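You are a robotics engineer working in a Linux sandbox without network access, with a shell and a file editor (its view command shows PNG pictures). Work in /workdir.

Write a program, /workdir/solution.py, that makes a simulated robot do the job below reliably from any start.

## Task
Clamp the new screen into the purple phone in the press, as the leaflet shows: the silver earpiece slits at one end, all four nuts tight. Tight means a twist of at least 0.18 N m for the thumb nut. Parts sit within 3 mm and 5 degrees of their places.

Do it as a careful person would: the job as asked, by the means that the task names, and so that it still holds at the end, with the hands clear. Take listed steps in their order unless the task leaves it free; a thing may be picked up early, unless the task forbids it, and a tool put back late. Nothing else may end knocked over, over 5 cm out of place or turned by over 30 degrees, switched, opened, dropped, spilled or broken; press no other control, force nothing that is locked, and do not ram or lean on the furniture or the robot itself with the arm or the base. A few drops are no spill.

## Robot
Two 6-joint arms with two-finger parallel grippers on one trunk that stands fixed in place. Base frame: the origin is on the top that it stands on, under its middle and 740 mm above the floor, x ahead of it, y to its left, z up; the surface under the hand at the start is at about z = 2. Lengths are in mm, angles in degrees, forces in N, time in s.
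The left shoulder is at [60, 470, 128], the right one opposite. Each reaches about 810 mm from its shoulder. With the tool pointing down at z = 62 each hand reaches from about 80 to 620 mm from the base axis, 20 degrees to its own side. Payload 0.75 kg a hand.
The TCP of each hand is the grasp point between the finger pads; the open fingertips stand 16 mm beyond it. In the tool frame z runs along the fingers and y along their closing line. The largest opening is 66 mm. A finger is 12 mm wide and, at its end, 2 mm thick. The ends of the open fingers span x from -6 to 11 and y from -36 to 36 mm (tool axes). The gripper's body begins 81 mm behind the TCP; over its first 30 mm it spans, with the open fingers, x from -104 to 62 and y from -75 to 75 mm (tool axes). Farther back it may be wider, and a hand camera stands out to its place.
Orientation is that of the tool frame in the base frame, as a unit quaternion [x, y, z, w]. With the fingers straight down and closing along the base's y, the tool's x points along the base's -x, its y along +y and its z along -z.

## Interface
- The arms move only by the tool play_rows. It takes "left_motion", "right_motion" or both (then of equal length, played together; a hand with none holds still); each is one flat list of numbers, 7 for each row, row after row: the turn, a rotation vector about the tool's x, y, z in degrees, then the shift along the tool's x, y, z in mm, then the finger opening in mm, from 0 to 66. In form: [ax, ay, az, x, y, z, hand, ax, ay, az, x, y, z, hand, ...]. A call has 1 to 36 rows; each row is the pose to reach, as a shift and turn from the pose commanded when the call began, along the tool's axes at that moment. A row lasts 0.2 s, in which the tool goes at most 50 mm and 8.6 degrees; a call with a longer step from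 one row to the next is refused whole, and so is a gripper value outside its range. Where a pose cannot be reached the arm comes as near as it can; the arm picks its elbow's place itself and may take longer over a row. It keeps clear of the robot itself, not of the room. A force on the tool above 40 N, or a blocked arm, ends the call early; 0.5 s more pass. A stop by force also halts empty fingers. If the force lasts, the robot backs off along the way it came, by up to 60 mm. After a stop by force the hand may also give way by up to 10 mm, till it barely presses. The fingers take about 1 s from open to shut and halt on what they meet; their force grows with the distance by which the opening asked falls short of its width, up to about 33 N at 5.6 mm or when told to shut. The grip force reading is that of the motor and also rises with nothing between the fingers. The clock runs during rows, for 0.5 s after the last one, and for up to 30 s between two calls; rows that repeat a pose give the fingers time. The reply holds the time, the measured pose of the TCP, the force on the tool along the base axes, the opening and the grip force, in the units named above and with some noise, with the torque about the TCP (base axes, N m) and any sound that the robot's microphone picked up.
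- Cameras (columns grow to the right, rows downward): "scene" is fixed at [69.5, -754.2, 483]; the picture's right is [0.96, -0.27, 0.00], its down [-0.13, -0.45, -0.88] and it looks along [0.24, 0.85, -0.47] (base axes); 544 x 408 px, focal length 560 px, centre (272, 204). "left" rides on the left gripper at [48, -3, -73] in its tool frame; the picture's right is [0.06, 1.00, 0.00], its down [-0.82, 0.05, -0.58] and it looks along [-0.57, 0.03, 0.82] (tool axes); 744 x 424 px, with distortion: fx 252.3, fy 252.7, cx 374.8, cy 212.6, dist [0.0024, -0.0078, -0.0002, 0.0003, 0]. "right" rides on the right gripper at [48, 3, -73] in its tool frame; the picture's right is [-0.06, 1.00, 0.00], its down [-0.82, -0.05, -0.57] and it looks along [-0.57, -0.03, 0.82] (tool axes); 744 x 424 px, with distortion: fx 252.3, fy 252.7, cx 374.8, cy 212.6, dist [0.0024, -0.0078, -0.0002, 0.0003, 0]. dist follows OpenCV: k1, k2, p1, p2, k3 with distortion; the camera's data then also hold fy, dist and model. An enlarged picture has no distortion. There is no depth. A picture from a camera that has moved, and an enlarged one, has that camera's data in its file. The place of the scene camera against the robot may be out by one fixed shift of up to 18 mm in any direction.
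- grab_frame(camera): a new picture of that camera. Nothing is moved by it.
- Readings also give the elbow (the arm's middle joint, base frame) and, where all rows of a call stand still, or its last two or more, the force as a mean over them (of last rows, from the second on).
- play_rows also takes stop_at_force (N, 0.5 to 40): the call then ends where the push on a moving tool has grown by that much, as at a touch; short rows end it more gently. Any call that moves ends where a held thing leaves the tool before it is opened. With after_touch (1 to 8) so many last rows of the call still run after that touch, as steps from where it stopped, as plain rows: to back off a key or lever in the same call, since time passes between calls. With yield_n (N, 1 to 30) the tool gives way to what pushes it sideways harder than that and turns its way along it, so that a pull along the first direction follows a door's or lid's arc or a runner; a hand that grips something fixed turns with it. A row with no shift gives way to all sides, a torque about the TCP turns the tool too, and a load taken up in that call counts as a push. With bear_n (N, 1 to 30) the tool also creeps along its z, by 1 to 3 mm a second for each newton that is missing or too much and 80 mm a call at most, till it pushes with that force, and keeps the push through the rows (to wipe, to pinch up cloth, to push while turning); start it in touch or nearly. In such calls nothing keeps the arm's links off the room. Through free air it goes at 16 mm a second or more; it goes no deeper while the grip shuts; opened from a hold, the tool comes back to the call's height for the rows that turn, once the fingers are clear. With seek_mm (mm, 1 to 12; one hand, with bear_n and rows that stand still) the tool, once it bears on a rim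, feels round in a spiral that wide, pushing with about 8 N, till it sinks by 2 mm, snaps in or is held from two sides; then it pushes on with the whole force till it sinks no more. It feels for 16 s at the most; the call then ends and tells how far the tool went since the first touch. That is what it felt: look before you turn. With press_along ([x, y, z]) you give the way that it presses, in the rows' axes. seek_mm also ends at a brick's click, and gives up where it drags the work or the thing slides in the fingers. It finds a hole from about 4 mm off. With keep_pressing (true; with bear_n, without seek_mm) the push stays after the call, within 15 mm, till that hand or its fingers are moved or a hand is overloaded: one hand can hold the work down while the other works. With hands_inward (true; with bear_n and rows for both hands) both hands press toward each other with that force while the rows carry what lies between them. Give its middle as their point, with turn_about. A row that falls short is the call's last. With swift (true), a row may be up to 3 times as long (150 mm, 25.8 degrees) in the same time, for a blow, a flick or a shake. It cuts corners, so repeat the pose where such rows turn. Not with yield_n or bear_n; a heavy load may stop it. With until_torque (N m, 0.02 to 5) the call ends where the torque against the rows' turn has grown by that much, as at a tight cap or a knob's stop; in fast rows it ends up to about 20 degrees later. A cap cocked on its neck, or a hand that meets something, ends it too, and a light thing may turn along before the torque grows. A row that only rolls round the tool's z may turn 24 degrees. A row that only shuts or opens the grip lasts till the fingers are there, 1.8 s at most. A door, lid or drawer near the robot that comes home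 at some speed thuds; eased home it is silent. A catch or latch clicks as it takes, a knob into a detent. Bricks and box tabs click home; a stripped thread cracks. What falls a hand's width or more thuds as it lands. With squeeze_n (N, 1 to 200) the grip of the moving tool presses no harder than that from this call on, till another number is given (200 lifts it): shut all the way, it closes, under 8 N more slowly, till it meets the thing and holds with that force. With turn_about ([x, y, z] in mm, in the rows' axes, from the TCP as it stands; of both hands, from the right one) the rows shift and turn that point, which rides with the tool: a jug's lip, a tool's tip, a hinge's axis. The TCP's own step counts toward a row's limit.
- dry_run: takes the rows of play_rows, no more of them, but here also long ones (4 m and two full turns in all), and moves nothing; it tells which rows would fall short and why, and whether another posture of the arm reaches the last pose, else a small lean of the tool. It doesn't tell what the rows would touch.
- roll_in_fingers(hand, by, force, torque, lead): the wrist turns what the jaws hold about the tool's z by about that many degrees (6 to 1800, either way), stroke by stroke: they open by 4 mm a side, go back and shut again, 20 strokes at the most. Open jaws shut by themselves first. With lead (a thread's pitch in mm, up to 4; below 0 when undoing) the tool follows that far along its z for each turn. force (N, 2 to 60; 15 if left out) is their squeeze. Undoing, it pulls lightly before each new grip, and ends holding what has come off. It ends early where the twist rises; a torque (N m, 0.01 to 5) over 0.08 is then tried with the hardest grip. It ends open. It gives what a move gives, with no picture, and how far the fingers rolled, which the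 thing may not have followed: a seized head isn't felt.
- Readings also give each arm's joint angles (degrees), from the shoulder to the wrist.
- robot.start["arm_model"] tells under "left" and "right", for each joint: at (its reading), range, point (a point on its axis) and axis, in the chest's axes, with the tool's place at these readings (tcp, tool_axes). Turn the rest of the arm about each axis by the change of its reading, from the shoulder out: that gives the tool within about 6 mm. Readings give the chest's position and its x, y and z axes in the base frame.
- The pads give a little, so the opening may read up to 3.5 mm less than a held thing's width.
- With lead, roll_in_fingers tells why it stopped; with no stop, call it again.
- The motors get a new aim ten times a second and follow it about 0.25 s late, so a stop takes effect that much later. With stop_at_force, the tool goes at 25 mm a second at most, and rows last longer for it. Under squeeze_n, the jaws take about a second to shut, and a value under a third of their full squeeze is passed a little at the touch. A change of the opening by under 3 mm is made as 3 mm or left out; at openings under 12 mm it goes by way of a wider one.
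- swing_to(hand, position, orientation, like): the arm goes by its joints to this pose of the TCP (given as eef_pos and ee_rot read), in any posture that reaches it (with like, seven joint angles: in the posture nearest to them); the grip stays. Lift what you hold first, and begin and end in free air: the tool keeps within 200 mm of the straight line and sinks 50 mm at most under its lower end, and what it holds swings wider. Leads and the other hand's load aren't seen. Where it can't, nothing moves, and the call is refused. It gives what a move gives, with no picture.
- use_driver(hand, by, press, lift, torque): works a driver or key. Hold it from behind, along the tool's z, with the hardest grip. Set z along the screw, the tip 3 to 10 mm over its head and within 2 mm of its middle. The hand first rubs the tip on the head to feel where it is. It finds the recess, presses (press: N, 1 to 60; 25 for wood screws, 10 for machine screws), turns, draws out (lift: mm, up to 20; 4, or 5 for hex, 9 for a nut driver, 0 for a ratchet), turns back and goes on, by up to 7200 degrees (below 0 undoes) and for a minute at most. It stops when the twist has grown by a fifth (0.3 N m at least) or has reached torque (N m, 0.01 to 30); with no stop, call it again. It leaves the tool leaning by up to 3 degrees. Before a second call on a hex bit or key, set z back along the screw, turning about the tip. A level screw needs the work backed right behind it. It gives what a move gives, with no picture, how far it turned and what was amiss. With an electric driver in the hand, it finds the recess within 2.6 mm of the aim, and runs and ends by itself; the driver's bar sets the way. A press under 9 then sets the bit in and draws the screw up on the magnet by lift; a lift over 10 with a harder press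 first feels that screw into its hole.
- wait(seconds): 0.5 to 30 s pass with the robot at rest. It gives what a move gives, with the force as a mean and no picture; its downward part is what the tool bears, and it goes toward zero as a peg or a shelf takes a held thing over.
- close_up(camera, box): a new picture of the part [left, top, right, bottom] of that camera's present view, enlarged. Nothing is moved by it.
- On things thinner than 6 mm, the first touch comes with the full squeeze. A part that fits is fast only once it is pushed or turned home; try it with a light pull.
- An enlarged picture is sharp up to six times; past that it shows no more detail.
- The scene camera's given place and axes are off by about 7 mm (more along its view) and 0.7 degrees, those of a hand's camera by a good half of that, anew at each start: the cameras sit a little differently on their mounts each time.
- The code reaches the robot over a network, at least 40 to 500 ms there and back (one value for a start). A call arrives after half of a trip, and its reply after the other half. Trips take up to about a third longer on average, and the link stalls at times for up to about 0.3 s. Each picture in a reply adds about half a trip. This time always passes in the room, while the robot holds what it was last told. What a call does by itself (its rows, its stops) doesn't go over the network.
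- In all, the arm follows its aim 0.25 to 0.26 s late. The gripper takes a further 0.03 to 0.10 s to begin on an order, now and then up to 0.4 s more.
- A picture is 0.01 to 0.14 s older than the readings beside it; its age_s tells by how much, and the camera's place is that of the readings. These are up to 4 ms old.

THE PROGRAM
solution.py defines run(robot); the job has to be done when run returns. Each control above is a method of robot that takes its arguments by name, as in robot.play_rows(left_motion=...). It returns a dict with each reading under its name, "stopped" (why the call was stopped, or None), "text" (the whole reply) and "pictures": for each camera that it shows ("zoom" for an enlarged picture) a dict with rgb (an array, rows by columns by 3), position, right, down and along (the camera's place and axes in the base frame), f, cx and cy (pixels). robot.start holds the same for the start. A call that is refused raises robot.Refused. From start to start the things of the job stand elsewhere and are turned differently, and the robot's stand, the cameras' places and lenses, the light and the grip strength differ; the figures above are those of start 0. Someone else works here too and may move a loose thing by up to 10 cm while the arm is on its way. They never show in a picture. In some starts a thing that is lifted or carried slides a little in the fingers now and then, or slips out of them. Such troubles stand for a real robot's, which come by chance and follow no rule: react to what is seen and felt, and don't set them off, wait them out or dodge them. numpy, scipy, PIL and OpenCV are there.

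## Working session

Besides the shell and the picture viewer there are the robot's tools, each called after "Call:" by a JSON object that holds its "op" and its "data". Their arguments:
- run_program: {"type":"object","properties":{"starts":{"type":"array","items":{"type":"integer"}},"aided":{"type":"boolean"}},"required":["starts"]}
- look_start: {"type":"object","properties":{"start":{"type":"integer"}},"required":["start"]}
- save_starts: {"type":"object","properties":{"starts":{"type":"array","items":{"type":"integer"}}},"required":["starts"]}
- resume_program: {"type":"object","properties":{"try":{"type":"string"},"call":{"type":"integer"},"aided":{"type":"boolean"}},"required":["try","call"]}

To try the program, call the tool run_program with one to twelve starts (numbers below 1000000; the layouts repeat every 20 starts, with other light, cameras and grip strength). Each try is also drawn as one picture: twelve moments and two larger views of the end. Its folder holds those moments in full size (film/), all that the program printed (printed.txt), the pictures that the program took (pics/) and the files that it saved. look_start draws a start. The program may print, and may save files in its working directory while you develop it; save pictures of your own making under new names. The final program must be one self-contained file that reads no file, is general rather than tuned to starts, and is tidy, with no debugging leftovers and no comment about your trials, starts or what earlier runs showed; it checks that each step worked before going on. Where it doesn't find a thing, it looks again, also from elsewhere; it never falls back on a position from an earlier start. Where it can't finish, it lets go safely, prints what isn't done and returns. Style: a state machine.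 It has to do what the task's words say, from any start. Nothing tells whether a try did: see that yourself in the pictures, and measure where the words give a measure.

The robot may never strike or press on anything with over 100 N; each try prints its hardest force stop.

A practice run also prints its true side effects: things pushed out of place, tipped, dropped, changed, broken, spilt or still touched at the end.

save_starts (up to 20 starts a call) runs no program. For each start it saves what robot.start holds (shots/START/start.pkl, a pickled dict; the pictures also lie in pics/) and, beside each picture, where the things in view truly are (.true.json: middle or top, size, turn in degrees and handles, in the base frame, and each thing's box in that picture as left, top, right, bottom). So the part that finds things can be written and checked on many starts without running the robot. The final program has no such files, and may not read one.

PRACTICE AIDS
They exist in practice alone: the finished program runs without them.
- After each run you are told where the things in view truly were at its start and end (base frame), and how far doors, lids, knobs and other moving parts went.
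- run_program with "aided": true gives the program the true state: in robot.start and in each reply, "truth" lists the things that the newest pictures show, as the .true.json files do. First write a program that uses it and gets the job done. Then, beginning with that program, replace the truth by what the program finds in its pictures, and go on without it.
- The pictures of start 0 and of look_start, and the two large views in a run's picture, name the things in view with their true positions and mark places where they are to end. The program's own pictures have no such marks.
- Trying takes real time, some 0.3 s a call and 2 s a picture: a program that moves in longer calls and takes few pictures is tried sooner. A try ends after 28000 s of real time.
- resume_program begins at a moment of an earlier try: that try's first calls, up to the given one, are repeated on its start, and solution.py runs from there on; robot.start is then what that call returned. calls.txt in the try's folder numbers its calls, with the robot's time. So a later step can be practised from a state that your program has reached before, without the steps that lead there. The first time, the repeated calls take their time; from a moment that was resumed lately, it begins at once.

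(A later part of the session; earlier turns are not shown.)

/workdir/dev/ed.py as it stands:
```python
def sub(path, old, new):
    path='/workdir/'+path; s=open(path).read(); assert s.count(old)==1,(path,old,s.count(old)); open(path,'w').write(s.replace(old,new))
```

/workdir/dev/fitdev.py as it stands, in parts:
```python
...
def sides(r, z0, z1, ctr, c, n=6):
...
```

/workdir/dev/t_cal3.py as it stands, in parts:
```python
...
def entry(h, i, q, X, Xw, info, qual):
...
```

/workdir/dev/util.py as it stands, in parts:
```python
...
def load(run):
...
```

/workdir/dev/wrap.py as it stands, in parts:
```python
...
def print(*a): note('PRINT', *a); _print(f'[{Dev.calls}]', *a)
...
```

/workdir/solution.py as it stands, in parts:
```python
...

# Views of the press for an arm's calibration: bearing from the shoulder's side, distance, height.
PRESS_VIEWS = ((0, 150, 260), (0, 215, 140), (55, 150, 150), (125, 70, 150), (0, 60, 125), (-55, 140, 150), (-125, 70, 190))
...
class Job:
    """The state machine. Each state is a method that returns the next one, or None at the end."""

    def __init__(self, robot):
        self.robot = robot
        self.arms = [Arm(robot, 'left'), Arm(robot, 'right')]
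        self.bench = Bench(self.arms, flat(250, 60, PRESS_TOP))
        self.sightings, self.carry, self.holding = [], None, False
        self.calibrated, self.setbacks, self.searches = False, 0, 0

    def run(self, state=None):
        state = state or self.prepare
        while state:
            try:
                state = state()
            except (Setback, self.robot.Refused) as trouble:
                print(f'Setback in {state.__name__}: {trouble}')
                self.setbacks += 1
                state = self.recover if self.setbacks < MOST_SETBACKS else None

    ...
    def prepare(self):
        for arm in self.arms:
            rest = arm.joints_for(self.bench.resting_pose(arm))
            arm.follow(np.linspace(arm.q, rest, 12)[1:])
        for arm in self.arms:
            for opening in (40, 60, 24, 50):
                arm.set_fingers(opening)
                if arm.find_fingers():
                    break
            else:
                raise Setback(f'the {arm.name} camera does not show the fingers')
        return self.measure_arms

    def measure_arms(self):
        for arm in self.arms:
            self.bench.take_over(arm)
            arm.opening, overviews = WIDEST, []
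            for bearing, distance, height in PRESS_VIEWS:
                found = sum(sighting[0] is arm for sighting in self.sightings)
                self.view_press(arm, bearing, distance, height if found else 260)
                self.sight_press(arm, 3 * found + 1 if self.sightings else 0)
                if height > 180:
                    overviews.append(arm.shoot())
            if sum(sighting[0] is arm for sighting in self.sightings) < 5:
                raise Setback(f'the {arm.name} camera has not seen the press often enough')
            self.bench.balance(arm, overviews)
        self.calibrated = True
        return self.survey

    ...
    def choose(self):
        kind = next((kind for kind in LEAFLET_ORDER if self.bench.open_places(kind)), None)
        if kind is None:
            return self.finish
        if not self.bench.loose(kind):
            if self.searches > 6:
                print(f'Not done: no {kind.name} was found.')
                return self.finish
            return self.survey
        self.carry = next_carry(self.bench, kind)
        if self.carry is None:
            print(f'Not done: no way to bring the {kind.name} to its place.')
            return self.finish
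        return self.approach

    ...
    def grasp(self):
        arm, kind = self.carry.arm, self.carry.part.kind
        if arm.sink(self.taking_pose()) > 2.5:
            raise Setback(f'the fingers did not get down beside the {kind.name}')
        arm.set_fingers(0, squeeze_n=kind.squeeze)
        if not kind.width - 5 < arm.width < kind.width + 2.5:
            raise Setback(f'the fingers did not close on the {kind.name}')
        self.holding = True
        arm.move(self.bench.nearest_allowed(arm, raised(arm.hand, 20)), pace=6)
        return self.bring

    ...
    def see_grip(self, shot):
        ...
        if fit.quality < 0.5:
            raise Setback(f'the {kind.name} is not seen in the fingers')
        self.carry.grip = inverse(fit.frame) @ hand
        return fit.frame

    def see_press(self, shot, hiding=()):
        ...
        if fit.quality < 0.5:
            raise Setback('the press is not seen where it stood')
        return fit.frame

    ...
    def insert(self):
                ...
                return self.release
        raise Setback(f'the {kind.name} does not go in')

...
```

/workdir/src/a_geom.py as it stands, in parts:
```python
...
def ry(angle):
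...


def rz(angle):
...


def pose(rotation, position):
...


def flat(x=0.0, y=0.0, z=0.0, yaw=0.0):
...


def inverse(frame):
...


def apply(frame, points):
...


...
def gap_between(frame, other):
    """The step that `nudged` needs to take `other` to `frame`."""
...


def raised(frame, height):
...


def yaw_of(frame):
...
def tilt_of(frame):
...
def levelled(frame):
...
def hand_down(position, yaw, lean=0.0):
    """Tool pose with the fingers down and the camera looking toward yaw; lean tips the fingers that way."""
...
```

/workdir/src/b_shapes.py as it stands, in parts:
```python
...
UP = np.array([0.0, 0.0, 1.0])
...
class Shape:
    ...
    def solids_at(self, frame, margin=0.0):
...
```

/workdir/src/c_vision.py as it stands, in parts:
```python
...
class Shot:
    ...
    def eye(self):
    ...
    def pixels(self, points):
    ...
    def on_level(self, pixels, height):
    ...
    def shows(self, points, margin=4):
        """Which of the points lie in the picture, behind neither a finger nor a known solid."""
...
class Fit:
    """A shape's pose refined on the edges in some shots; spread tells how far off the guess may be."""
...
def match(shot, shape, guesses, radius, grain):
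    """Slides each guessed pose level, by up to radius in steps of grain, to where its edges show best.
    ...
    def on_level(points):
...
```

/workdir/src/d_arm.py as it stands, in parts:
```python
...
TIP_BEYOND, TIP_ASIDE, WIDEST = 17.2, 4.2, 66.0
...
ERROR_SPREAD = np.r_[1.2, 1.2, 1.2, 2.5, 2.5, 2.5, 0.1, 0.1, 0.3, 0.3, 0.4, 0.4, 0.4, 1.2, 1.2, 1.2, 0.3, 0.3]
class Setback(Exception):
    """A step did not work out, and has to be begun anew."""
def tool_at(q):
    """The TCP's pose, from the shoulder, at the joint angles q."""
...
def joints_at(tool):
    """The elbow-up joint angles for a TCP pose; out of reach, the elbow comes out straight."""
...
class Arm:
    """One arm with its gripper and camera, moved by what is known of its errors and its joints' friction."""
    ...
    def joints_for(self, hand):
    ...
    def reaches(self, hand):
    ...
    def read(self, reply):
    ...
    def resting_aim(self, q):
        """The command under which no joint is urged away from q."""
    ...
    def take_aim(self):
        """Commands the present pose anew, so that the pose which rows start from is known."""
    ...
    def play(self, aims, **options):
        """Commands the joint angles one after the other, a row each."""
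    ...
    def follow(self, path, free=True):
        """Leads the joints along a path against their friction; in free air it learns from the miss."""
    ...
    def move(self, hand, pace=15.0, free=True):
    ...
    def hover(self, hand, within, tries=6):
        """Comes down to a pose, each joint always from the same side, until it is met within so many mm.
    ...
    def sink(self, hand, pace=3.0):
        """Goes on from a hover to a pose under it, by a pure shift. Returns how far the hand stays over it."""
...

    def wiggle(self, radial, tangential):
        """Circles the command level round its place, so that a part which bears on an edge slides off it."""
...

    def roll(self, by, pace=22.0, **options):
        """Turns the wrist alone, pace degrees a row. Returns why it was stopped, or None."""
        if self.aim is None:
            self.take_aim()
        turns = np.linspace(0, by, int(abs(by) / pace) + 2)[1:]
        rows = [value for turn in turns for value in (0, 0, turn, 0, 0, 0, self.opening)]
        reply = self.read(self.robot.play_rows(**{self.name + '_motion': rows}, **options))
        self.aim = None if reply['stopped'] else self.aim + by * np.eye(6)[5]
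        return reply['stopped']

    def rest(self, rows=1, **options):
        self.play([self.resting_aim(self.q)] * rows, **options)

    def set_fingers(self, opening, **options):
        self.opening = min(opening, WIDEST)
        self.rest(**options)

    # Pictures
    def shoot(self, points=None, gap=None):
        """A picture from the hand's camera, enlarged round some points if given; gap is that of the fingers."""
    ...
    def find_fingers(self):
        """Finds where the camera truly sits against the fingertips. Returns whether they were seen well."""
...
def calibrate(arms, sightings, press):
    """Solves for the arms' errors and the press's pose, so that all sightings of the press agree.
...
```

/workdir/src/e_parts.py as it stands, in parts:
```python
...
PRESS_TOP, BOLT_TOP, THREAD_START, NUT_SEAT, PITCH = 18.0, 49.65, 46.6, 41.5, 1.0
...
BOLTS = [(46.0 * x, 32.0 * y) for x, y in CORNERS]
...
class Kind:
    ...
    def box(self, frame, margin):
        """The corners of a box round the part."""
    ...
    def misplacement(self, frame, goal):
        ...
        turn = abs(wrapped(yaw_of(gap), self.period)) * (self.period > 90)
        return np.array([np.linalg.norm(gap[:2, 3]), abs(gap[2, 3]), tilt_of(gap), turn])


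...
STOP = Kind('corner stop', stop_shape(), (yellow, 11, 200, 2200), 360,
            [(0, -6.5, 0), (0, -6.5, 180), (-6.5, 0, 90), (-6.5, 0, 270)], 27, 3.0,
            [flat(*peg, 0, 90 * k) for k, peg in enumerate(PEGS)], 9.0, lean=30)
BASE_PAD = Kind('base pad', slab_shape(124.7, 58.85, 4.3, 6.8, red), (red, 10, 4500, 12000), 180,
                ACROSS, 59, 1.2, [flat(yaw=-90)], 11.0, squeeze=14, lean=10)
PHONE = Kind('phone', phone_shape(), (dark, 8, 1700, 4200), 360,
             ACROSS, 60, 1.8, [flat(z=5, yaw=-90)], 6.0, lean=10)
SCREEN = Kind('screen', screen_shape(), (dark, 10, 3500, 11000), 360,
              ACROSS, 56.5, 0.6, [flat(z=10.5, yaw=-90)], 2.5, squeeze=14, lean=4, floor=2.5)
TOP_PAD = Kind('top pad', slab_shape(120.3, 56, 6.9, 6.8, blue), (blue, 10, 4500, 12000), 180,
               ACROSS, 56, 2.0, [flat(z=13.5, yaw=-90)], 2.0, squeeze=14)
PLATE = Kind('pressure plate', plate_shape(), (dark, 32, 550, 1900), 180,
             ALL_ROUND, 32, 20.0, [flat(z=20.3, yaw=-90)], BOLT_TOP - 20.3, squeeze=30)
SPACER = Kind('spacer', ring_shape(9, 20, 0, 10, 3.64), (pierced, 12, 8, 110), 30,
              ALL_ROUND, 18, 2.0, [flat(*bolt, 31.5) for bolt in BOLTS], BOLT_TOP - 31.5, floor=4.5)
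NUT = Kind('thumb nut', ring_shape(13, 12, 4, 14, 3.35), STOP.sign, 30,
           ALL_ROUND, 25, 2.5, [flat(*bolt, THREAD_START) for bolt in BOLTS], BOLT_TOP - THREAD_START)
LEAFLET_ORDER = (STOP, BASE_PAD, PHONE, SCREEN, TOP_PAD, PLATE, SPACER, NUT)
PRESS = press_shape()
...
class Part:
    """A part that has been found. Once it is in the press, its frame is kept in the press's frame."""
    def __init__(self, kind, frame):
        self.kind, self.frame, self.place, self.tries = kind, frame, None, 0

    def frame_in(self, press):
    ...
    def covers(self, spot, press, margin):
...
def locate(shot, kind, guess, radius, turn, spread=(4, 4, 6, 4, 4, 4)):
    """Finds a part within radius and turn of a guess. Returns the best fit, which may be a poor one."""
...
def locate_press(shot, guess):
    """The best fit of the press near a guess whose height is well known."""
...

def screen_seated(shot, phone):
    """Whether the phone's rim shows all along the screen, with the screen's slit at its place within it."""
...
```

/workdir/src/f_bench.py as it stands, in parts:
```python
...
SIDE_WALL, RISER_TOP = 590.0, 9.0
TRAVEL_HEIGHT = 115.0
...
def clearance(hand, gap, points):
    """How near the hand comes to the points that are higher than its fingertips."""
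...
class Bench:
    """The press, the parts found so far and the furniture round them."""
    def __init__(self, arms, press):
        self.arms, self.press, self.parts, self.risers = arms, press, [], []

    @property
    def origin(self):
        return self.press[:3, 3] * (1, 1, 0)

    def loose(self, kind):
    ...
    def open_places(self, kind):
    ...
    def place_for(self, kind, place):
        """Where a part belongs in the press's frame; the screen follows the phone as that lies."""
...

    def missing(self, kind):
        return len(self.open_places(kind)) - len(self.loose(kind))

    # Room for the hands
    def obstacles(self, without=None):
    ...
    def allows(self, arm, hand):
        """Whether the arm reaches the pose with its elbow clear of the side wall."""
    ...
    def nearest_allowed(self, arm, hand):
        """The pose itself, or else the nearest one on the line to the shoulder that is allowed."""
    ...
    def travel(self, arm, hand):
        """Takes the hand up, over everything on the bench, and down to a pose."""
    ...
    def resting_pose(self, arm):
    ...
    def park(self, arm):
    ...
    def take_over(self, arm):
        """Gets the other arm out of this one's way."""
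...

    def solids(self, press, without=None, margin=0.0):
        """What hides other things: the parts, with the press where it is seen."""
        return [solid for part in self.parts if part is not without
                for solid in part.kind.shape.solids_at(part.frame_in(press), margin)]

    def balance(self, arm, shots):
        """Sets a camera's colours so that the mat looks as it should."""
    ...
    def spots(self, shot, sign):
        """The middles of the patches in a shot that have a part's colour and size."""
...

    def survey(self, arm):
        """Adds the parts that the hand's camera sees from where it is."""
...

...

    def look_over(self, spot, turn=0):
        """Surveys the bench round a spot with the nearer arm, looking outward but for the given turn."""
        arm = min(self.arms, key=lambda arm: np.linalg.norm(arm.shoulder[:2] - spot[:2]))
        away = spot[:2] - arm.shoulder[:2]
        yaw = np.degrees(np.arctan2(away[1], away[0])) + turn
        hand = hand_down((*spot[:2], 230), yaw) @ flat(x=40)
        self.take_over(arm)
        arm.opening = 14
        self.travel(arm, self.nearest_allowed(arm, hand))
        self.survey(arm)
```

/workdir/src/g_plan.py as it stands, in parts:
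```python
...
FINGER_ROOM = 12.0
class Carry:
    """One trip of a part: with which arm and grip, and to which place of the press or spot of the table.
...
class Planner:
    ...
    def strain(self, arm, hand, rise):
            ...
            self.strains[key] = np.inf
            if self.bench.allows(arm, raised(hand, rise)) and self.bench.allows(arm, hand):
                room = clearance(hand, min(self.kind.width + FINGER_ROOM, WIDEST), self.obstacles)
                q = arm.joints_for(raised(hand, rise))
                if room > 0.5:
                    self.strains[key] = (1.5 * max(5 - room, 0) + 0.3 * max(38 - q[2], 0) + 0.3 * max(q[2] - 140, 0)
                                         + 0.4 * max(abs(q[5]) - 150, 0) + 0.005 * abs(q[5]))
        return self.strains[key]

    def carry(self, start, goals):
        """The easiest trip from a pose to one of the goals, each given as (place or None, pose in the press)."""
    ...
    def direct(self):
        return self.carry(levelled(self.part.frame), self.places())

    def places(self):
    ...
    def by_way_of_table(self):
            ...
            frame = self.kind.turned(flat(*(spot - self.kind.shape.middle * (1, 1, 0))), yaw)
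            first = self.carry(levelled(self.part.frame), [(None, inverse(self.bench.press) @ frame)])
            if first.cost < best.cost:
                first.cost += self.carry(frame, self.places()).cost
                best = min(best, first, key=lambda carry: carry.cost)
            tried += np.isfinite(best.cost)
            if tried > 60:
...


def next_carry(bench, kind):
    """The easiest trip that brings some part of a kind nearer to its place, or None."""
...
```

```bash
cd /workdir && python3 - <<'E'
import pickle,glob,collections
for r in ('020','021','022','023','024'):
    D=pickle.load(open(glob.glob(f'runs/{r}*')[0]+'/dev.pkl','rb'))
    K="right joints allow a turn about the tool's z of"
    print(r,collections.Counter((n,K in x) for c,n,k,x in D['log']))
    print(r,[(round(x['right_joint angles'][6]),x[K]) for c,n,k,x in D['log'] if K in x][:22:3])
    print([ (c,[l for l in x['text'].splitlines() if 'reach' in l]) for c,n,k,x in D['log'] if 'reach' in x['text']][:3])
E
grep -v "locate\|WAIT" runs/023_start9/notes.txt | cut -c1-220 | sed -n 25,70p | grep -v "allow\|fingers"
```

```text
020 Counter({('play_rows', False): 2})
020 []
[]
021 Counter({('play_rows', False): 3})
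021 []
[]
022 Counter({('close_up', False): 4, ('play_rows', True): 3, ('roll_in_fingers', False): 3, ('grab_frame', False): 1})
022 [(16, [160.0, -190.0])]
[]
023 Counter({('play_rows', True): 47, ('close_up', False): 9, ('swing_to', False): 1})
023 [(16, [160.0, -190.0]), (155, [20.0, -330.0]), (154, [20.0, -330.0]), (-145, [320.0, -30.0]), (-145, [320.0, -30.0]), (155, [20.0, -330.0]), (155, [20.0, -330.0]), (-145, [320.0, -30.0])]
[]
024 Counter({('play_rows', True): 122, ('wait', False): 70, ('close_up', False): 12, ('swing_to', False): 1})
024 [(16, [160.0, -190.0]), (154, [20.0, -330.0]), (-156, [330.0, -10.0]), (158, [10.0, -330.0]), (-154, [330.0, -20.0]), (-154, [330.0, -20.0]), (160, [10.0, -330.0]), (-155, [330.0, -20.0])]
[]
[479 872]   roll [300] {'until_torque': 0.1} q5 -145.0 154.5 lag 0.93 at [203.4  -3.   70.9] T [-0.06, -0.01, 0.12] F [1.7, 1.6, -0.1] w 23.2 
[481 874] NUT [ -0.14   0.14 -15.4    0.33  -0.15   2.39]
[482 878]   roll [-300] {} q5 155.0 -144.8 lag -0.62 at [203.1  -1.6  71.9] T [-0.07, 0.01, -0.06] F [3.2, 6.7, -0.3] w 34.3 
[484 886]   roll [300] {'until_torque': 0.1} q5 -145.0 154.7 lag 0.65 at [203.2  -2.7  71. ] T [-0.06, -0.04, 0.15] F [-0.7, -1.8, -0.5] w 23.5 
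[486 888] NUT [-0.04  0.16  5.87  0.28  0.05  1.65]
[487 892]   roll [-300] {} q5 155.0 -144.4 lag -0.8 at [202.1  -2.6  71.8] T [0.01, 0.06, -0.07] F [1.3, 0.8, -1.4] w 33.5 
[489 900]   roll [300] {'until_torque': 0.1} q5 -145.0 154.9 lag 0.77 at [203.5  -3.5  71.1] T [-0.05, -0.03, 0.13] F [0.2, -1.1, 0.2] w 24.8 
[491 901] NUT [-0.05  0.16  6.54  0.26  0.14  0.76]
[492 906]   roll [-300] {} q5 155.0 -144.4 lag -0.62 at [202.9  -2.2  71.9] T [-0.09, -0.01, -0.05] F [1.7, 5.7, -0.6] w 34.0 
[494 912]   roll [300] {'until_torque': 0.1} q5 -145.0 154.7 lag 0.98 at [203.3  -2.7  71.2] T [0.0, -0.09, 0.12] F [-0.5, -2.9, -1.2] w 23.2 
[496 913] NUT [ -0.05   0.11 -14.12   0.18   0.04  -0.15]
[497 918]   roll [-300] {} q5 155.0 -144.8 lag -0.41 at [202.4  -2.   71.5] T [-0.06, -0.02, -0.06] F [0.4, 1.2, -0.5] w 34.3 
[499 921] ODD play_rows {'stopped': 'stopped in row 3 (right hand): the held thing left the tool; the commanded pose is now the measured one', 'stopped in row 3 (right hand)': 'the held thing left the tool; the commanded
[499 921]   roll [300] {'until_torque': 0.1} q5 -145.0 -86.3 lag None at [218.   -6.5  71.9] T [-0.07, 0.06, 0.01] F [1.3, 2.8, 0.7] w 0.0 stopped in row 3 (right hand): the held thing left the tool; the commanded pose i
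[502 924] NUT [ 0.15  0.03 -3.85  0.05 -0.51 -0.07]
[503 926]   roll [-65.] {} q5 -86.0 -150.5 lag -0.77 at [219.2  -6.9  73.2] T [0.08, 0.06, -0.1] F [-0.4, 0.9, -1.1] w 34.0 
[505 928]   roll [10] {'pace': 10} q5 -151.0 -140.9 lag 0.56 at [218.8  -6.4  73.6] T [0.04, -0.08, 0.07] F [-0.2, -1.2, -1.5] w 0.0 
[506 930]   roll [10] {'pace': 10} q5 -141.0 -130.8 lag 0.42 at [218.9  -5.9  73.8] T [-0.03, 0.04, 0.12] F [1.6, 3.2, -0.5] w 0.0 
[507 931]   roll [10] {'pace': 10} q5 -131.0 -120.9 lag 0.54 at [218.6  -6.   74. ] T [0.08, -0.02, 0.05] F [-0.2, -0.3, -2.0] w 0.0 
[508 932]   roll [10] {'pace': 10} q5 -121.0 -110.9 lag 0.55 at [218.6  -5.9  74.2] T [0.03, -0.09, 0.1] F [-0.6, -1.3, -1.4] w 0.0 
[509 934]   roll [10] {'pace': 10} q5 -111.0 -100.7 lag 0.33 at [219.   -6.1  74.4] T [-0.05, 0.05, 0.11] F [1.4, 3.7, -1.3] w 0.0 
[510 935]   roll [10] {'pace': 10} q5 -101.0 -91.0 lag 0.66 at [219.2  -5.   74.5] T [-0.11, -0.03, 0.07] F [1.8, 2.2, -0.1] w 0.0 
[511 936]   roll [10] {'pace': 10} q5 -91.0 -81.0 lag 0.66 at [218.6  -5.3  74.6] T [0.06, -0.06, 0.12] F [-0.5, -1.4, -1.3] w 0.0 
[512 937]   roll [10] {'pace': 10} q5 -81.0 -70.9 lag 0.55 at [218.7  -5.8  74.5] T [0.04, 0.0, 0.06] F [-0.7, 0.3, -1.3] w 0.0 
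[513 939]   roll [10] {'pace': 10} q5 -71.0 -61.1 lag 0.69 at [219.1  -4.6  75.1] T [-0.05, -0.01, 0.07] F [1.4, 4.8, 0.3] w 0.0 
[514 940]   roll [10] {'pace': 10} q5 -61.0 -51.1 lag 0.77 at [219.3  -5.   75.1] T [0.03, -0.06, 0.1] F [-0.7, -0.3, -1.2] w 0.0 
[515 941]   roll [10] {'pace': 10} q5 -51.0 -40.9 lag 0.54 at [218.8  -5.5  75. ] T [0.04, -0.07, 0.14] F [-0.5, -1.1, -1.4] w 0.0 
[516 943]   roll [10] {'pace': 10} q5 -41.0 -31.0 lag 0.64 at [219.   -5.2  75.1] T [-0.07, -0.03, 0.13] F [0.5, 0.1, -0.7] w 0.0 
```

```bash
cd /workdir/dev && cat t_probe.py; python3 t_probe.py | cut -c1-260; cat t_cramp2.py
```

```text
from t_plan import *
import re,collections
out=pickle.load(open('/workdir/runs/025_start15/probe.pkl','rb')); B=setup(15); B.parts=[]; ob=B.obstacles(); ob=ob[(ob[:,0]<70)&(np.abs(ob[:,1])<70)|(np.hypot(*(ob[:,:2]-(60,470)).T)<115)]
T=collections.defaultdict(list)
for name,z,lean,yaw,t in out:
    m=re.search(r'\(row (\d+): ([^;]*);',t); centre,way=((np.zeros(2),np.array([1.,0])) if name=='pole' else (np.array([60.,470]),unit(np.array([56.,-118]))))
    d=230-5*(int(m[1])-1) if m else 50; why='' if not m or 'body' in m[2] else m[2][:7].replace('joint ','j').replace(' ','')
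    look=np.degrees(np.arctan2(way[1],way[0]))+yaw
    mine=next((dd for dd in np.arange(230,50,-5) if clearance(hand_down((*(centre+dd*way),z),look,lean),40,ob)<0.5),50)
    T[name,z,lean].append(f'{yaw}:{d}{why}({mine})')
for k,v in T.items(): print(k,' '.join(v))
print(set(re.search(r'\(row \d+: ([^;]*);',o[4])[1] for o in out if '(row' in o[4]))
('pole', 3, 0) -180:230j6(115) -165:110(120) -150:80(135) -135:95(125) -120:105(115) -105:105(115) -90:100(115) -75:105(115) -60:100(115) -45:90(105) -30:75(110) -15:80(110) 0:80(105) 15:80(110) 30:75(110) 45:90(105) 60:100(115) 75:105(115) 90:100(115) 105:210
('pole', 56, 0) -180:230j6(80) -150:55(100) -120:75(75) -90:75(75) -60:75(70) -30:50(70) 0:55(65) 30:50(70) 60:75(70) 90:85j6(75) 120:230j6(75) 150:230j6(100)
('pole', 3, 20) -180:230j6(55) -135:75(85) -90:100(115) -45:115(135) 0:120(145) 45:115(135) 90:100(115) 135:230j6(85)
('pole', 3, -20) -180:180(170) -135:115(150) -90:100(115) -45:75(70) 0:50(65) 45:75(70) 90:100(115) 135:230j6(150)
('pole', 3, -30) -180:195(200) -135:135(170) -90:100(110) -45:70(65) 0:50(50) 45:70(65) 90:100(110) 135:230j6(170)
('pole', 150, 0) -180:230j6(50) -150:50(55) -120:50(50) -90:50(50) -60:50(50) -30:50(50) 0:50(50) 30:50(50) 60:50(50) 90:85j6(50) 120:230j6(50) 150:230j6(55)
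('base', 3, 0) -180:230j6(185) -165:230j6(190) -150:230j6(205) -135:230j6(200) -120:230j6(175) -105:165(165) -90:165(160) -75:170(165) -60:165(165) -45:155(170) -30:150(160) -15:135(165) 0:130(160) 15:145(165) 30:160(165) 45:170(170) 60:170(170) 75:165(160) 90
('base', 56, 0) -180:230j6(185) -150:230j6(205) -120:230j6(175) -90:150(160) -60:145(165) -30:130(160) 0:120(155) 30:140(160) 60:150(170) 90:150(160) 120:140(175) 150:130(205)
('base', 3, 20) -180:230j6(140) -135:230j6(175) -90:175(165) -45:180(200) 0:195(210) 45:190(195) 90:170(160) 135:135(170)
('base', 3, -20) -180:230(225) -135:230j6(220) -90:170(160) -45:140(130) 0:110(125) 45:150(135) 90:180(165) 135:195(220)
('base', 3, -30) -180:230(230) -135:230j6(230) -90:170(160) -45:130(125) 0:105(110) 45:140(125) 90:175(160) 135:200(230)
('base', 150, 0) -180:230j6(100) -150:230j6(120) -120:230j6(140) -90:50(145) -60:50(140) -30:50(115) 0:50(95) 30:50(115) 60:50(140) 90:50(145) 120:50(145) 150:50(120)
{"the arm would meet the robot's body", 'joint 6 at its end (1 is at the shoulder)'}
from t_plan import *
B=setup(15); p=min(B.loose(STOP),key=lambda p:np.linalg.norm(p.frame[:2,3]-(101,-5))); ob=B.obstacles(without=p)
for x,y,yaw in [(-6.5, 0, 90), (-6.5, 0, 270)]:
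  for tilt in (-20,-10,-4,0,10,20):
    h=p.frame@hand_down((x,y,3+0.12*max(abs(tilt)-4,0)),yaw,tilt)@flat(x=-3)
    pts=ob[ob[:,2]>h[2,3]+1]; local=apply(inverse(h),pts)*(1,1,-1); local[:,1]=np.abs(local[:,1]); low,high=hand_boxes(39)
    d=np.linalg.norm(np.maximum(low-local[:,None],local[:,None]-high).clip(0),axis=2); i,j=np.unravel_index(d.argmin(),d.shape)
    print(round(wrapped(yaw+yaw_of(p.frame))),tilt,h[:3,3].round(),d.min().round(1),'pt',pts[i].round(),'local',local[i].round(),'box',j,low[j],high[j])
```

```bash
cd /workdir && cp -r src src_bak_ctx && cat > /tmp/e.py <<'E'
import sys; sys.path.insert(0,'/workdir/dev')
from ed import sub
f='src/d_arm.py'
sub(f,'''    def wiggle(self, radial, tangential):''','''    def lower(self, hand, within):
        """Sinks to a pose, and on by what is missing until it is less than `within` over it. Returns that height."""
        over, extra = self.sink(hand), 0.0
        while over > within and extra < 2.5:
            extra += np.clip(over, 0.8, 1.5)
            over = self.sink(raised(hand, -extra)) - extra
        return over

    def wiggle(self, radial, tangential):''')
sub(f,'''    def roll(self, by, pace=22.0, **options):
        """Turns the wrist alone, pace degrees a row. Returns why it was stopped, or None."""
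        if self.aim is None:
            self.take_aim()
        turns = np.linspace(0, by, int(abs(by) / pace) + 2)[1:]
        rows = [value for turn in turns for value in (0, 0, turn, 0, 0, 0, self.opening)]
        reply = self.read(self.robot.play_rows(**{self.name + '_motion': rows}, **options))
        self.aim = None if reply['stopped'] else self.aim + by * np.eye(6)[5]
        return reply['stopped']

    def rest(self, rows=1, **options):
        self.play([self.resting_aim(self.q)] * rows, **options)

    def set_fingers(self, opening, **options):
        self.opening = min(opening, WIDEST)
        self.rest(**options)
''','''    def roll(self, by, pace=22.0, dip=0.0, **options):
        """Dips the hand and turns the wrist alone, pace degrees a row. Returns why it was stopped, or None."""
        if self.aim is None:
            self.take_aim()
        turns = np.linspace(0, by, min(int(abs(by) / pace) + 2, 36))
        rows = [value for turn in turns for value in (0, 0, turn, 0, 0, dip, self.opening)]
        reply = self.read(self.robot.play_rows(**{self.name + '_motion': rows}, **options))
        followed = not reply['stopped'] and 'out of reach' not in reply['text']
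        self.aim = joints_at(tool_at(self.aim) @ flat(z=dip, yaw=by)) if followed else None
        return reply['stopped']

    def set_fingers(self, opening, **options):
        """Opens or shuts the fingers, with the arm at ease where it is."""
        self.opening = min(opening, WIDEST)
        if self.aim is None:
            self.read(self.robot.play_rows(**{self.name + '_motion': [0] * 6 + [self.opening]}, **options))
        else:
            self.play([self.resting_aim(self.q)], **options)
''')
f='src/e_parts.py'
sub(f,"""return np.array([np.linalg.norm(gap[:2, 3]), abs(gap[2, 3]), tilt_of(gap), turn])
""","""return np.array([np.linalg.norm(gap[:2, 3]), gap[2, 3], tilt_of(gap), turn])

    def fills(self, width):
        \"\"\"Whether shut fingers with this opening can have the part between them.\"\"\"
        return self.width - 5 < width < self.width + 2.2
""")
sub(f,"[flat(z=13.5, yaw=-90)], 2.0,","[flat(z=13.5, yaw=-90)], 4.5,")
sub(f,"""        self.kind, self.frame, self.place, self.tries = kind, frame, None, 0
""","""        self.kind, self.frame, self.place = kind, frame, None
        self.tries, self.inspected = 0, False

    @property
    def stance(self):
        \"\"\"The pose that grips refer to: level, unless the part clearly leans on something.\"\"\"
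        return self.frame if np.radians(tilt_of(self.frame)) * self.kind.shape.radius > 3 else levelled(self.frame)
""")
sub(f,'''def screen_seated(''','''def search_press(shot, guess, radius, turn, rise):
    """A clear fit of the press within radius, turn and rise of a guess, or None."""
    guesses = [guess @ flat(z=z, yaw=yaw) for z in range(-rise, rise + 1, 12) for yaw in range(-turn, turn + 1, 4)]
    for _, start in match(shot, PRESS, guesses, radius, 3)[:10]:
        fit = Fit([shot], PRESS, start, (4, 4, 4, 20, 20, 20), reaches=(10, 6, 4, 2))
        if fit.quality > 0.75 and fit.count > 70 and (fit.share('line') > 0.5 or shot.solids):
            return fit
    return None


def screen_seated(''')
f='src/f_bench.py'
sub(f,'''        self.arms, self.press, self.parts, self.risers = arms, press, [], []

    @property
    def origin(self):
        return self.press[:3, 3] * (1, 1, 0)
''','''        self.arms, self.parts, self.risers, self.mishaps = arms, [], [], []
        self.disturbed = False
        self.set_station(press)

    def set_station(self, press):
        self.press, self.origin = press, press[:3, 3] * (1, 1, 0)

    def nearer_arm(self, spot):
        return min(self.arms, key=lambda arm: np.linalg.norm(arm.shoulder[:2] - spot[:2]))
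''')
sub(f,'''    def missing(self, kind):
        return len(self.open_places(kind)) - len(self.loose(kind))
''','''    def place_near(self, part):
        """The open place at which a loose part lies more or less, or None."""
        for place in self.open_places(part.kind):
            if part.kind.misplacement(part.frame, self.press @ self.place_for(part.kind, place))[0] < 10:
                return place
        return None

    def missing(self, *kinds):
        return any(len(self.loose(kind)) < len(self.open_places(kind)) for kind in kinds)
''')
s=open(f).read(); i=s.index('    def survey(self, arm):')
s=s[:i]+'''    def look_over(self, spot, turn=0):
        """Adds the parts that the nearer arm sees from over a spot, looking outward but for the given turn."""
        arm = self.nearer_arm(spot)
        away = spot[:2] - arm.shoulder[:2]
        hand = hand_down((*spot[:2], 230), np.degrees(np.arctan2(away[1], away[0])) + turn) @ flat(x=40)
        self.take_over(arm)
        arm.opening = 14
        self.travel(arm, self.nearest_allowed(arm, hand))
        overview = arm.shoot()
        for kinds in ((BASE_PAD,), (TOP_PAD,), (PHONE,), (SCREEN,), (PLATE,), (STOP, NUT), (SPACER,)):
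            for patch in self.spots(overview, kinds[0].sign) if self.missing(*kinds) else ():
                known = [part for part in self.parts if part.kind in kinds or not self.disturbed]
                if not any(part.covers(patch, self.press, 4) for part in known):
                    self.identify(arm, kinds, patch, 8 + 0.3 * kinds[0].shape.radius)

    def identify(self, arm, kinds, spot, radius):
        """Looks closely round a spot, and adds the part that lies there if it is of one of the kinds.

        Once things have been disturbed, a part may also lie or lean on the press or on another part.
        """
        reach = kinds[0].shape.radius * (1 + 0.2 * self.disturbed) + radius
        shot = arm.shoot(spot + reach * np.array(list(itertools.product((-1, 1), (-1, 1), (0,)))))
        shot.solids = PRESS.solids_at(self.press)
        by_press = (np.abs(apply(inverse(self.press), spot)[:2]) < np.array([65, 100]) + reach).all()
        levels = range(3, 74 if by_press else 14, 10) if self.disturbed else (3,)
        found = []
        for kind, level in itertools.product(kinds, levels):
            middle = shot.on_level(shot.pixels(spot), level + kind.shape.middle[2])[0]
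            fit = locate(shot, kind, flat(*(middle - kind.shape.middle)), radius, 180)
            whole = shot.shows(apply(fit.frame, kind.shape.points)).mean() > 0.75
            known = any(part.kind is kind and part.covers(apply(fit.frame, kind.shape.middle), self.press, -3)
                        for part in self.parts)
            if whole and not known and fit.quality > 0.62 and tilt_of(fit.frame) < 25 and -9 < fit.frame[2, 3] - level < 13:
                found.append((fit.quality, kind, fit.frame))
        if found:
            _, kind, frame = max(found, key=lambda entry: entry[0])
            self.parts.append(Part(kind, frame))
            if kind in (BASE_PAD, SCREEN) and not self.disturbed:
                riser = [(x, y, 0) for x in range(-60, 61, 6) for y in range(-24, 25, 6)]
                self.risers.append(apply(flat(*frame[:2, 3], RISER_TOP, yaw_of(frame)), riser))
'''
open(f,'w').write(s)
f='src/g_plan.py'
sub(f,'''            if self.bench.allows(arm, raised(hand, rise)) and self.bench.allows(arm, hand):''','''            if tilt_of(hand) > 147 and self.bench.allows(arm, raised(hand, rise)) and self.bench.allows(arm, hand):''')
sub(f,'''                if room > 0.5:
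''','''                mishaps = sum(np.linalg.norm(gap_between(hand, other) * (2, 2, 1, 1, 1, 0.3)) < 20
                              for other in self.bench.mishaps)
                if room > 0.5:
''')
sub(f,"+ 0.005 * abs(q[5]))","+ 0.005 * abs(q[5]) + 1.5 * mishaps)")
sub(f,"self.carry(levelled(self.part.frame), self.places())","self.carry(self.part.stance, self.places())")
sub(f,"self.carry(levelled(self.part.frame), [(None","self.carry(self.part.stance, [(None")
E
python3 /tmp/e.py
cat > src/h_job.py <<'E'
# ---------------------------------------------------------------------------------------------
# The job
# ---------------------------------------------------------------------------------------------

MOST_SETBACKS, MOST_SEARCHES, MOST_TRIES, MOST_STROKES, MOST_ROUNDS = 40, 3, 3, 12, 12

# Views of the press for an arm's calibration: bearing from the shoulder's side, distance, height.
PRESS_VIEWS = ((0, 150, 260), (0, 215, 140), (55, 150, 150), (125, 70, 150), (0, 60, 125), (-55, 140, 150), (-125, 70, 190))
SURVEY_SPOTS = ((-20, 240), (150, 240), (160, 60), (160, -90), (150, -230), (-20, -230), (-90, 0))

# Limits to a part's misplacement: what is aimed at, and what the task allows.
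WELL_PLACED, PLACED = (2.0, 1.6, 3.0, 3.0), (3.0, 3.0, 5.0, 5.0)

CROSSWISE, NUT_GAP, WOUND_BACK, WOUND_UP = (0, 2, 1, 3), 38.0, -150.0, 165.0
SNUG_TORQUE, TIGHT_TORQUE = 0.12, 0.22


class Job:
    """The state machine. Each state is a method that returns the next one, or None at the end."""

    def __init__(self, robot):
        self.robot = robot
        self.arms = [Arm(robot, 'left'), Arm(robot, 'right')]
        self.bench = Bench(self.arms, flat(250, 60, PRESS_TOP))
        self.calibrated, self.setbacks, self.searches = False, 0, 0
        self.carry, self.holding, self.target, self.source = None, False, None, None
        self.strokes, self.run_down_nuts, self.tight_nuts, self.rounds = 0, set(), set(), 0

    def run(self, state=None):
        state = state or self.prepare
        while state:
            try:
                state = state()
            except (Setback, self.robot.Refused) as trouble:
                print(f'Setback in {state.__name__}: {trouble}')
                self.setbacks += 1
                state = self.recover if self.setbacks < MOST_SETBACKS + 5 else None
        self.report()

    @property
    def at_hand(self):
        """The arm at work, the part that it deals with and that part's kind."""
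        return self.carry.arm, self.carry.part, self.carry.part.kind

    # Getting to know the bench

    def prepare(self):
        for arm in self.arms:
            arm.errors = np.zeros(len(ERROR_SPREAD))
            arm.follow(np.linspace(arm.q, arm.joints_for(self.bench.resting_pose(arm)), 12)[1:])
        for arm in self.arms:
            for opening in (40, 60, 24, 50):
                arm.set_fingers(opening)
                if arm.find_fingers():
                    break
            else:
                raise Setback(f'the {arm.name} camera does not show the fingers')
        return self.measure_arms

    def measure_arms(self):
        """Looks at the press from all round with each arm, and learns the arms' errors from that."""
        bench, sightings = self.bench, []
        for arm in self.arms:
            bench.take_over(arm)
            arm.opening, overviews, found = WIDEST, [], 0
            for bearing, distance, height in PRESS_VIEWS:
                self.view_press(arm, bearing, distance, height if found else 260)
                sighting = self.sight_press(arm, *((30, 4, 12) if found else (60 if sightings else 160, 12, 24)))
                if sighting:
                    sightings.append(sighting)
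                    found += 1
                    bench.set_station(calibrate(self.arms, sightings, bench.press))
                if height > 180:
                    overviews.append(arm.shoot())
            if found < 5:
                raise Setback(f'the {arm.name} camera has not seen the press often enough')
            bench.balance(arm, overviews)
        self.calibrated = True
        return self.survey

    def view_press(self, arm, bearing, distance, height):
        """Goes to a view of the press, less far round it where the arm is too short or has no room."""
        centre = self.bench.origin
        lean = np.clip(np.degrees(np.arctan2(distance + 40, height + 70)) - 20, -15, 25)
        for share in (1, 0.85, 0.7, 0.55):
            toward = np.degrees(np.arctan2(*(centre - arm.shoulder)[1::-1])) + share * bearing * arm.side
            hand = hand_down(centre + rz(toward) @ (-distance, 0, height), toward, lean)
            if arm.reaches(hand) and clearance(hand, WIDEST, self.bench.obstacles()) > 10:
                break
        self.bench.travel(arm, self.bench.nearest_allowed(arm, hand))

    def sight_press(self, arm, radius, turn, rise):
        """A sighting of the press for the calibration, or None."""
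        corners = list(itertools.product((-70 - radius, 70 + radius), (-100 - radius, 100 + radius), (0,)))
        shot = arm.shoot(apply(self.bench.press, corners))
        fit = search_press(shot, self.bench.press, radius, turn, rise)
        if fit is None:
            return None
        doubt = np.linalg.inv(fit.information + 1e-6 * np.eye(6)) + np.diag([0.04] * 3 + [0.2] * 3) ** 2
        return arm, arm.q, inverse(shot.camera) @ fit.frame, np.linalg.cholesky(np.linalg.inv(doubt)).T

    def survey(self):
        """Looks over the bench until all parts are known, each time from other sides."""
        for spot in SURVEY_SPOTS:
            if self.bench.missing(*LEAFLET_ORDER):
                self.bench.look_over(self.bench.origin + (*spot, 0), (0, 70, -70)[self.searches % 3])
        self.bench.disturbed = True
        self.searches += 1
        return self.choose

    def seek(self):
        """Forgets the part at hand, which is not where it should be, and looks for it round there."""
        bench, (_, part, kind) = self.bench, self.at_hand
        print(f'The {kind.name} is not where it should be.')
        spot = apply(part.frame_in(bench.press), kind.shape.middle)
        spot[2] = min(spot[2], 40)
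        bench.parts.remove(part)
        self.carry, self.setbacks = None, self.setbacks + 1
        for turn in (0, 90):
            if bench.missing(kind):
                bench.look_over(spot, turn)
            if bench.missing(kind):
                bench.identify(bench.nearer_arm(spot), (kind,), spot, 10 + 0.6 * kind.shape.radius)
        return self.choose

    # One trip of a part

    def choose(self):
        """Picks the next thing to do, in the leaflet's order."""
        kind = next((kind for kind in LEAFLET_ORDER if self.bench.open_places(kind)), None)
        self.carry = None
        if self.setbacks >= MOST_SETBACKS:
            return self.finish
        if kind is None:
            return self.run_down
        if self.bench.missing(kind) and self.searches < MOST_SEARCHES:
            return self.survey
        self.carry = next_carry(self.bench, kind)
        return self.approach if self.carry else self.finish

    def approach(self):
        arm, part, kind = self.at_hand
        planned, over_top = part.frame, kind.height - kind.tips
        self.bench.take_over(arm)
        arm.opening = min(kind.width + FINGER_ROOM, WIDEST)
        self.bench.travel(arm, self.bench.nearest_allowed(arm, raised(self.taking_pose(), over_top + 35)))
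        if not self.see_part(14, 12):
            return self.seek
        if not part.inspected and self.bench.place_near(part) is not None:
            return self.inspect
        if (np.abs(gap_between(levelled(part.frame), levelled(planned))) > (1, 1, 8 + 22 * (kind.period < 90), 6, 6, 9)).any():
            self.setbacks += 1
            return self.choose
        arm.move(raised(self.taking_pose(), over_top + 9))
        if not self.see_part(4, 3):
            return self.seek
        arm.hover(raised(self.taking_pose(), over_top + 2), 1.0, tries=4)
        return self.grasp

    def see_part(self, radius, turn):
        """Finds the part anew within radius and turn of where it lay. Returns whether it is there."""
        arm, part, kind = self.at_hand
        shot = arm.shoot(kind.box(part.frame, radius + 4))
        shot.solids = PRESS.solids_at(self.bench.press) + self.bench.solids(without=part)
        fit = locate(shot, kind, part.frame, radius, turn)
        if fit.quality > 0.5:
            part.frame = fit.frame
        return fit.quality > 0.5

    def taking_pose(self):
        """The hand's pose for the grip; in the press, its tips stay over what the part sinks into."""
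        _, part, kind = self.at_hand
        hand = part.stance @ self.carry.grip
        if kind.floor and self.bench.place_near(part) is not None:
            return raised(hand, max(PRESS_TOP + kind.places[0][2, 3] + kind.floor + 0.6 - hand[2, 3], 0))
        return hand

    def grasp(self):
        arm, part, kind = self.at_hand
        over = arm.lower(self.taking_pose(), np.clip(0.3 * (kind.height - kind.tips), 0.65, 1.5))
        if over > 2.5:
            raise Setback(f'the fingers did not get down beside the {kind.name}')
        part.inspected = False
        arm.set_fingers(0, squeeze_n=kind.squeeze)
        if not kind.fills(arm.width):
            raise Setback(f'the fingers did not close on the {kind.name}')
        self.holding, self.source = True, part.stance
        self.carry.grip = raised(self.carry.grip, arm.hand[2, 3] - (part.stance @ self.carry.grip)[2, 3])
        rise = 20 if self.bench.place_near(part) is None else kind.entry + 8
        arm.move(self.bench.nearest_allowed(arm, raised(arm.hand, rise)), pace=6)
        return self.bring

    def bring(self):
        arm, _, kind = self.at_hand
        self.target = self.bench.press @ self.carry.goal @ self.carry.grip
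        rise = 14 + kind.entry * (self.carry.place is not None)
        self.bench.travel(arm, self.bench.nearest_allowed(arm, raised(self.target, rise)))
        if not kind.fills(arm.width):
            raise Setback(f'the {kind.name} has moved in the fingers')
        return self.put_down if self.carry.place is None else self.align

    def put_down(self):
        """Sets the part on a spot outside the press."""
        self.carry.arm.hover(raised(self.target, 5), 2.0, tries=2)
        self.carry.arm.sink(raised(self.target, -1.5), pace=2)
        return self.release

    def align(self):
        """Brings the part right over its place, by what the camera shows of it and of the press."""
        arm, _, kind = self.at_hand
        for within in (1.0, 0.5):
            held = self.see_grip()
            press = self.see_press(arm.shoot(gap=kind.width), held)
            self.target = press @ self.carry.goal @ self.carry.grip
            if np.linalg.norm(gap_between(self.target, arm.hand)[3:5]) > 20:
                return self.bring
            arm.hover(raised(self.target, kind.entry + 2.5), within)
        return self.insert

    def see_grip(self):
        """Finds anew how the part lies in the fingers, where it may have slid or swung. Returns its pose."""
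        arm, _, kind = self.at_hand
        best = None
        for radius, swings in ((5, (0,)), (15, (0, 8, -8, 16, -16))):
            if best is None or best.quality < 0.65:
                shot = arm.shoot(kind.box(arm.hand @ inverse(self.carry.grip), radius + 1), gap=kind.width)
                fits = [locate(shot, kind, arm.hand @ pose(ry(swing), (0, 0, 0)) @ inverse(self.carry.grip),
                               radius, 0, (2, 2, 2, 2, 2, 2)) for swing in swings]
                best = max(fits + [best] * (best is not None), key=lambda fit: fit.quality)
        if best.quality < 0.5:
            raise Setback(f'the {kind.name} is not seen in the fingers')
        self.carry.grip = inverse(best.frame) @ arm.hand
        return best.frame

    def see_press(self, shot, frame):
        """The press's pose as a shot shows it, behind the part at hand in the given pose."""
        bench, (_, part, kind) = self.bench, self.at_hand
        shot.solids = bench.solids(without=part, margin=1) + kind.shape.solids_at(frame, 1.5)
        fit = locate_press(shot, bench.press)
        if fit.quality < 0.5:
            shot.solids = kind.shape.solids_at(frame, 1.5)
            fit = search_press(shot, bench.press, 110, 20, 0)
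        if fit is None:
            raise Setback('the press is not seen where it stood')
        bench.press = flat(*fit.frame[:2, 3], PRESS_TOP, yaw_of(fit.frame))
        return fit.frame

    def insert(self):
        """Lowers the part into what guides it and then home, with a wiggle where it catches."""
        arm, _, kind = self.at_hand
        home = max(kind.floor - self.carry.grip[2, 3], 0)
        for height in [kind.entry - 3.5] * (kind.entry > 5) + [home]:
            level = raised(self.target, height)
            arm.sink(raised(level, -1.5), pace=2)
            for sizes in ((1.5, 2), (2.5, 4), None):
                if arm.hand[2, 3] - level[2, 3] < (1.0 if height > home else min(0.55 * kind.entry, 2.5)):
                    break
                if sizes is None or kind is SCREEN:
                    raise Setback(f'the {kind.name} does not go in')
                arm.wiggle(*sizes)
        miss = np.abs(gap_between(arm.hand, self.target))
        if kind is SCREEN and self.carry.tries < MOST_TRIES and max(miss[3] + 0.7 * miss[2], miss[4]) > 0.6:
            self.carry.tries += 1
            arm.move(raised(arm.hand, 8), pace=4)
            return self.align
        return self.release

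    def release(self):
        arm, part, kind = self.at_hand
        arm.set_fingers(kind.width + 8)
        self.holding, part.frame = False, arm.hand @ inverse(self.carry.grip)
        part.tries += self.carry.place is not None
        return self.inspect

    def inspect(self):
        """Looks at how the part lies. It counts as placed where it sits well; else it is taken again."""
        bench, (arm, part, kind) = self.bench, self.at_hand
        height = max(part.frame[2, 3] + kind.height + 15, 77)
        arm.move(bench.nearest_allowed(arm, raised(arm.hand, height - arm.hand[2, 3])), pace=8)
        if kind is SCREEN:
            arm.move(bench.nearest_allowed(arm, arm.hand @ flat(x=15)))
        if not (self.see_part(6, 6) or self.see_part(16, 18)):
            return self.seek
        place = bench.place_near(part)
        if place is not None:
            seen = inverse(self.see_press(arm.shoot(), part.frame)) @ part.frame
            goal = bench.place_for(kind, place)
            misplacement = kind.misplacement(seen, goal)
            well = self.screen_sits(goal) if kind is SCREEN else (misplacement < WELL_PLACED).all()
            if well or part.tries >= MOST_TRIES and (misplacement < PLACED).all():
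                part.place, part.frame, self.searches = place, flat(*seen[:2, 3], goal[2, 3], yaw_of(seen)), 0
                return self.choose
            print(f'The {kind.name} does not sit well.')
        part.inspected = True
        self.setbacks += self.carry.place is not None
        return self.choose

    def screen_sits(self, goal):
        phone = self.bench.press @ goal @ inverse(SCREEN.places[0]) @ PHONE.places[0]
        return screen_seated(self.carry.arm.shoot(PHONE.box(phone, 5)), phone)

    # The nuts

    def run_down(self):
        """Gives the next nut one stroke, until each is just on its spacer."""
        place = next((place for place in CROSSWISE if place not in self.run_down_nuts), None)
        if place is None:
            return self.tighten
        if self.strokes >= MOST_STROKES:
            return self.finish
        height = self.reach_nut(place)
        if height is None:
            return self.seek
        wanted = 360 * (height - 0.1) / PITCH
        turned, snug = self.turn_nut(wanted, 22, SNUG_TORQUE, NUT.squeeze) if wanted > 45 else (0, False)
        self.strokes += 1
        if turned > wanted - 110 or snug and height - PITCH * turned / 360 < 2.5:
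            self.run_down_nuts.add(place)
            self.strokes = 0
        return self.run_down

    def tighten(self):
        """One crosswise round over the nuts. They are tight when none of them turns any farther."""
        self.tight_nuts = set()
        self.rounds += 1
        for place in CROSSWISE:
            if self.reach_nut(place) is None:
                return self.seek
            turned, stopped = self.turn_nut(90, 5, TIGHT_TORQUE, 200)
            if stopped and turned < 25:
                self.tight_nuts.add(place)
        return self.finish if len(self.tight_nuts) == len(BOLTS) or self.rounds >= MOST_ROUNDS else self.tighten

    def reach_nut(self, place):
        """Brings the open fingers round a nut. Returns how far it is over its seat, or None if it is gone."""
        bench, arm = self.bench, self.bench.nearer_arm(self.bench.press[:3, 3])
        nut = next(part for part in bench.parts if part.kind is NUT and part.place == place)
        self.carry, guess = Carry(0, arm, nut), nut.frame_in(bench.press)
        if np.linalg.norm(arm.hand[:3, 3] - guess[:3, 3]) > 14:
            bench.take_over(arm)
            arm.opening = NUT_GAP
            bench.travel(arm, raised(self.turning_pose(guess), 30))
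        for radius in (4, 22):
            fit = locate(arm.shoot(NUT.box(guess, radius + 4)), NUT, guess, radius, 15, (2, 2, 3, 3, 3, 4))
            height = fit.frame[2, 3] - PRESS_TOP - NUT_SEAT
            if fit.quality > 0.55 and height > -5:
                bench.press = flat(*(fit.frame[:2, 3] - guess[:2, 3])) @ bench.press
                nut.frame = flat(*nut.frame[:2, 3], NUT_SEAT + height)
                arm.hover(self.turning_pose(fit.frame), 1.0, tries=3)
                return height
        self.run_down_nuts.discard(place)
        return None

    def turning_pose(self, nut):
        """The hand's pose round a nut: deep, square to its flats, and with the wrist wound back."""
        hands = [hand_down(nut[:3, 3] - 3 * UP, yaw_of(nut) + yaw) for yaw in range(0, 360, NUT.period)]
        return min(hands, key=lambda hand: abs(self.carry.arm.joints_for(hand)[5] - WOUND_BACK))

    def turn_nut(self, most, pace, torque, squeeze):
        """Grips the nut, turns it, lets go and winds back. Returns the turn and whether the torque ended it."""
        arm = self.carry.arm
        arm.set_fingers(0, squeeze_n=squeeze)
        start = arm.q[5]
        stopped = NUT.fills(arm.width) and arm.roll(min(most, WOUND_UP - start), pace, dip=0.7, until_torque=torque)
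        if not NUT.fills(arm.width):
            raise Setback('the fingers have no hold on the thumb nut')
        turned = arm.q[5] - start
        arm.set_fingers(NUT_GAP)
        back = NUT.period * round((arm.q[5] - WOUND_BACK) / NUT.period)
        if back and arm.roll(-back):
            raise Setback('the open fingers met something while winding back')
        return turned, bool(stopped)

    # Setbacks, and the end

    def recover(self):
        """Lifts the hand clear. A part that it still holds is brought anew, or at last put back."""
        if not self.calibrated:
            return self.prepare if self.setbacks < MOST_TRIES else self.finish
        if self.carry is None:
            return self.choose
        bench, carry, (arm, part, kind) = self.bench, self.carry, self.at_hand
        bench.mishaps.append(arm.hand)
        dropped = self.holding and arm.width < kind.width - 12
        if dropped:
            self.holding, part.frame = False, levelled(arm.hand @ inverse(carry.grip))
        if not self.holding:
            arm.set_fingers(kind.width + FINGER_ROOM)
        if arm.hand[2, 3] < TRAVEL_HEIGHT - 10:
            arm.move(bench.nearest_allowed(arm, raised(arm.hand, 20)), pace=6)
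        if not self.holding:
            return self.seek if dropped else self.choose
        carry.tries += 1
        if carry.tries > MOST_TRIES or self.setbacks >= MOST_SETBACKS:
            carry.goal, carry.place = inverse(bench.press) @ self.source, None
        return self.bring

    def finish(self):
        self.carry = None
        for arm in self.arms:
            self.bench.park(arm)

    def report(self):
        undone = [f'{len(self.bench.open_places(kind))} x {kind.name} to place'
                  for kind in LEAFLET_ORDER if self.bench.open_places(kind)]
        undone += [f'{len(BOLTS) - len(self.tight_nuts)} x {NUT.name} to tighten'] * (len(self.tight_nuts) < len(BOLTS))
        print('Not done: ' + ', '.join(undone) + '.' if undone else 'Done: the screen is clamped and all four nuts are tight.')


def run(robot):
    Job(robot).run()
E
python3 - <<'E'
import sys; sys.path.insert(0,'/workdir/dev')
from ed import sub
f='/workdir/src/f_bench.py'
sub(f,'''    def solids(self, press, without=None, margin=0.0):
        """What hides other things: the parts, with the press where it is seen."""
        return [solid for part in self.parts if part is not without
                for solid in part.kind.shape.solids_at(part.frame_in(press), margin)]''','''    def solids(self, without=None, margin=0.0):
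        """The solids of the parts, which hide other things."""
        return [solid for part in self.parts if part is not without
                for solid in part.kind.shape.solids_at(part.frame_in(self.press), margin)]''')
f='/workdir/src/g_plan.py'
sub(f,"key=lambda carry: carry.cost)\n    for planner","key=lambda carry: carry.cost, default=Carry(np.inf))\n    for planner")
E
cd dev && python3 t_plan.py 7 15
```

```text
7 [200. 130.] | l1 l2 l4 l14/30S(-9,-142) r1 | l5/4 | l10/4 | l2 | r7/10 | l3 | l1 l2 r2/4 l4/4 | l1 l2 r10/10S(140,-140) l1 31
15 [200.  80.] | l1 l2 r8/4 l9 | l5/4 | l3/4 | r2 | r2 | r3/4 | l1 l2 l4/10 l7/20 | l1 r1 l3 4Traceback (most recent call last):
  File "<stdin>", line 4, in <module>
  File "/workdir/dev/ed.py", line 2, in sub
    path='/workdir/'+path; s=open(path).read(); assert s.count(old)==1,(path,old,s.count(old)); open(path,'w').write(s.replace(old,new))
                             ~~~~^^^^^^
FileNotFoundError: [Errno 2] No such file or directory: '/workdir//workdir/src/f_bench.py'
```

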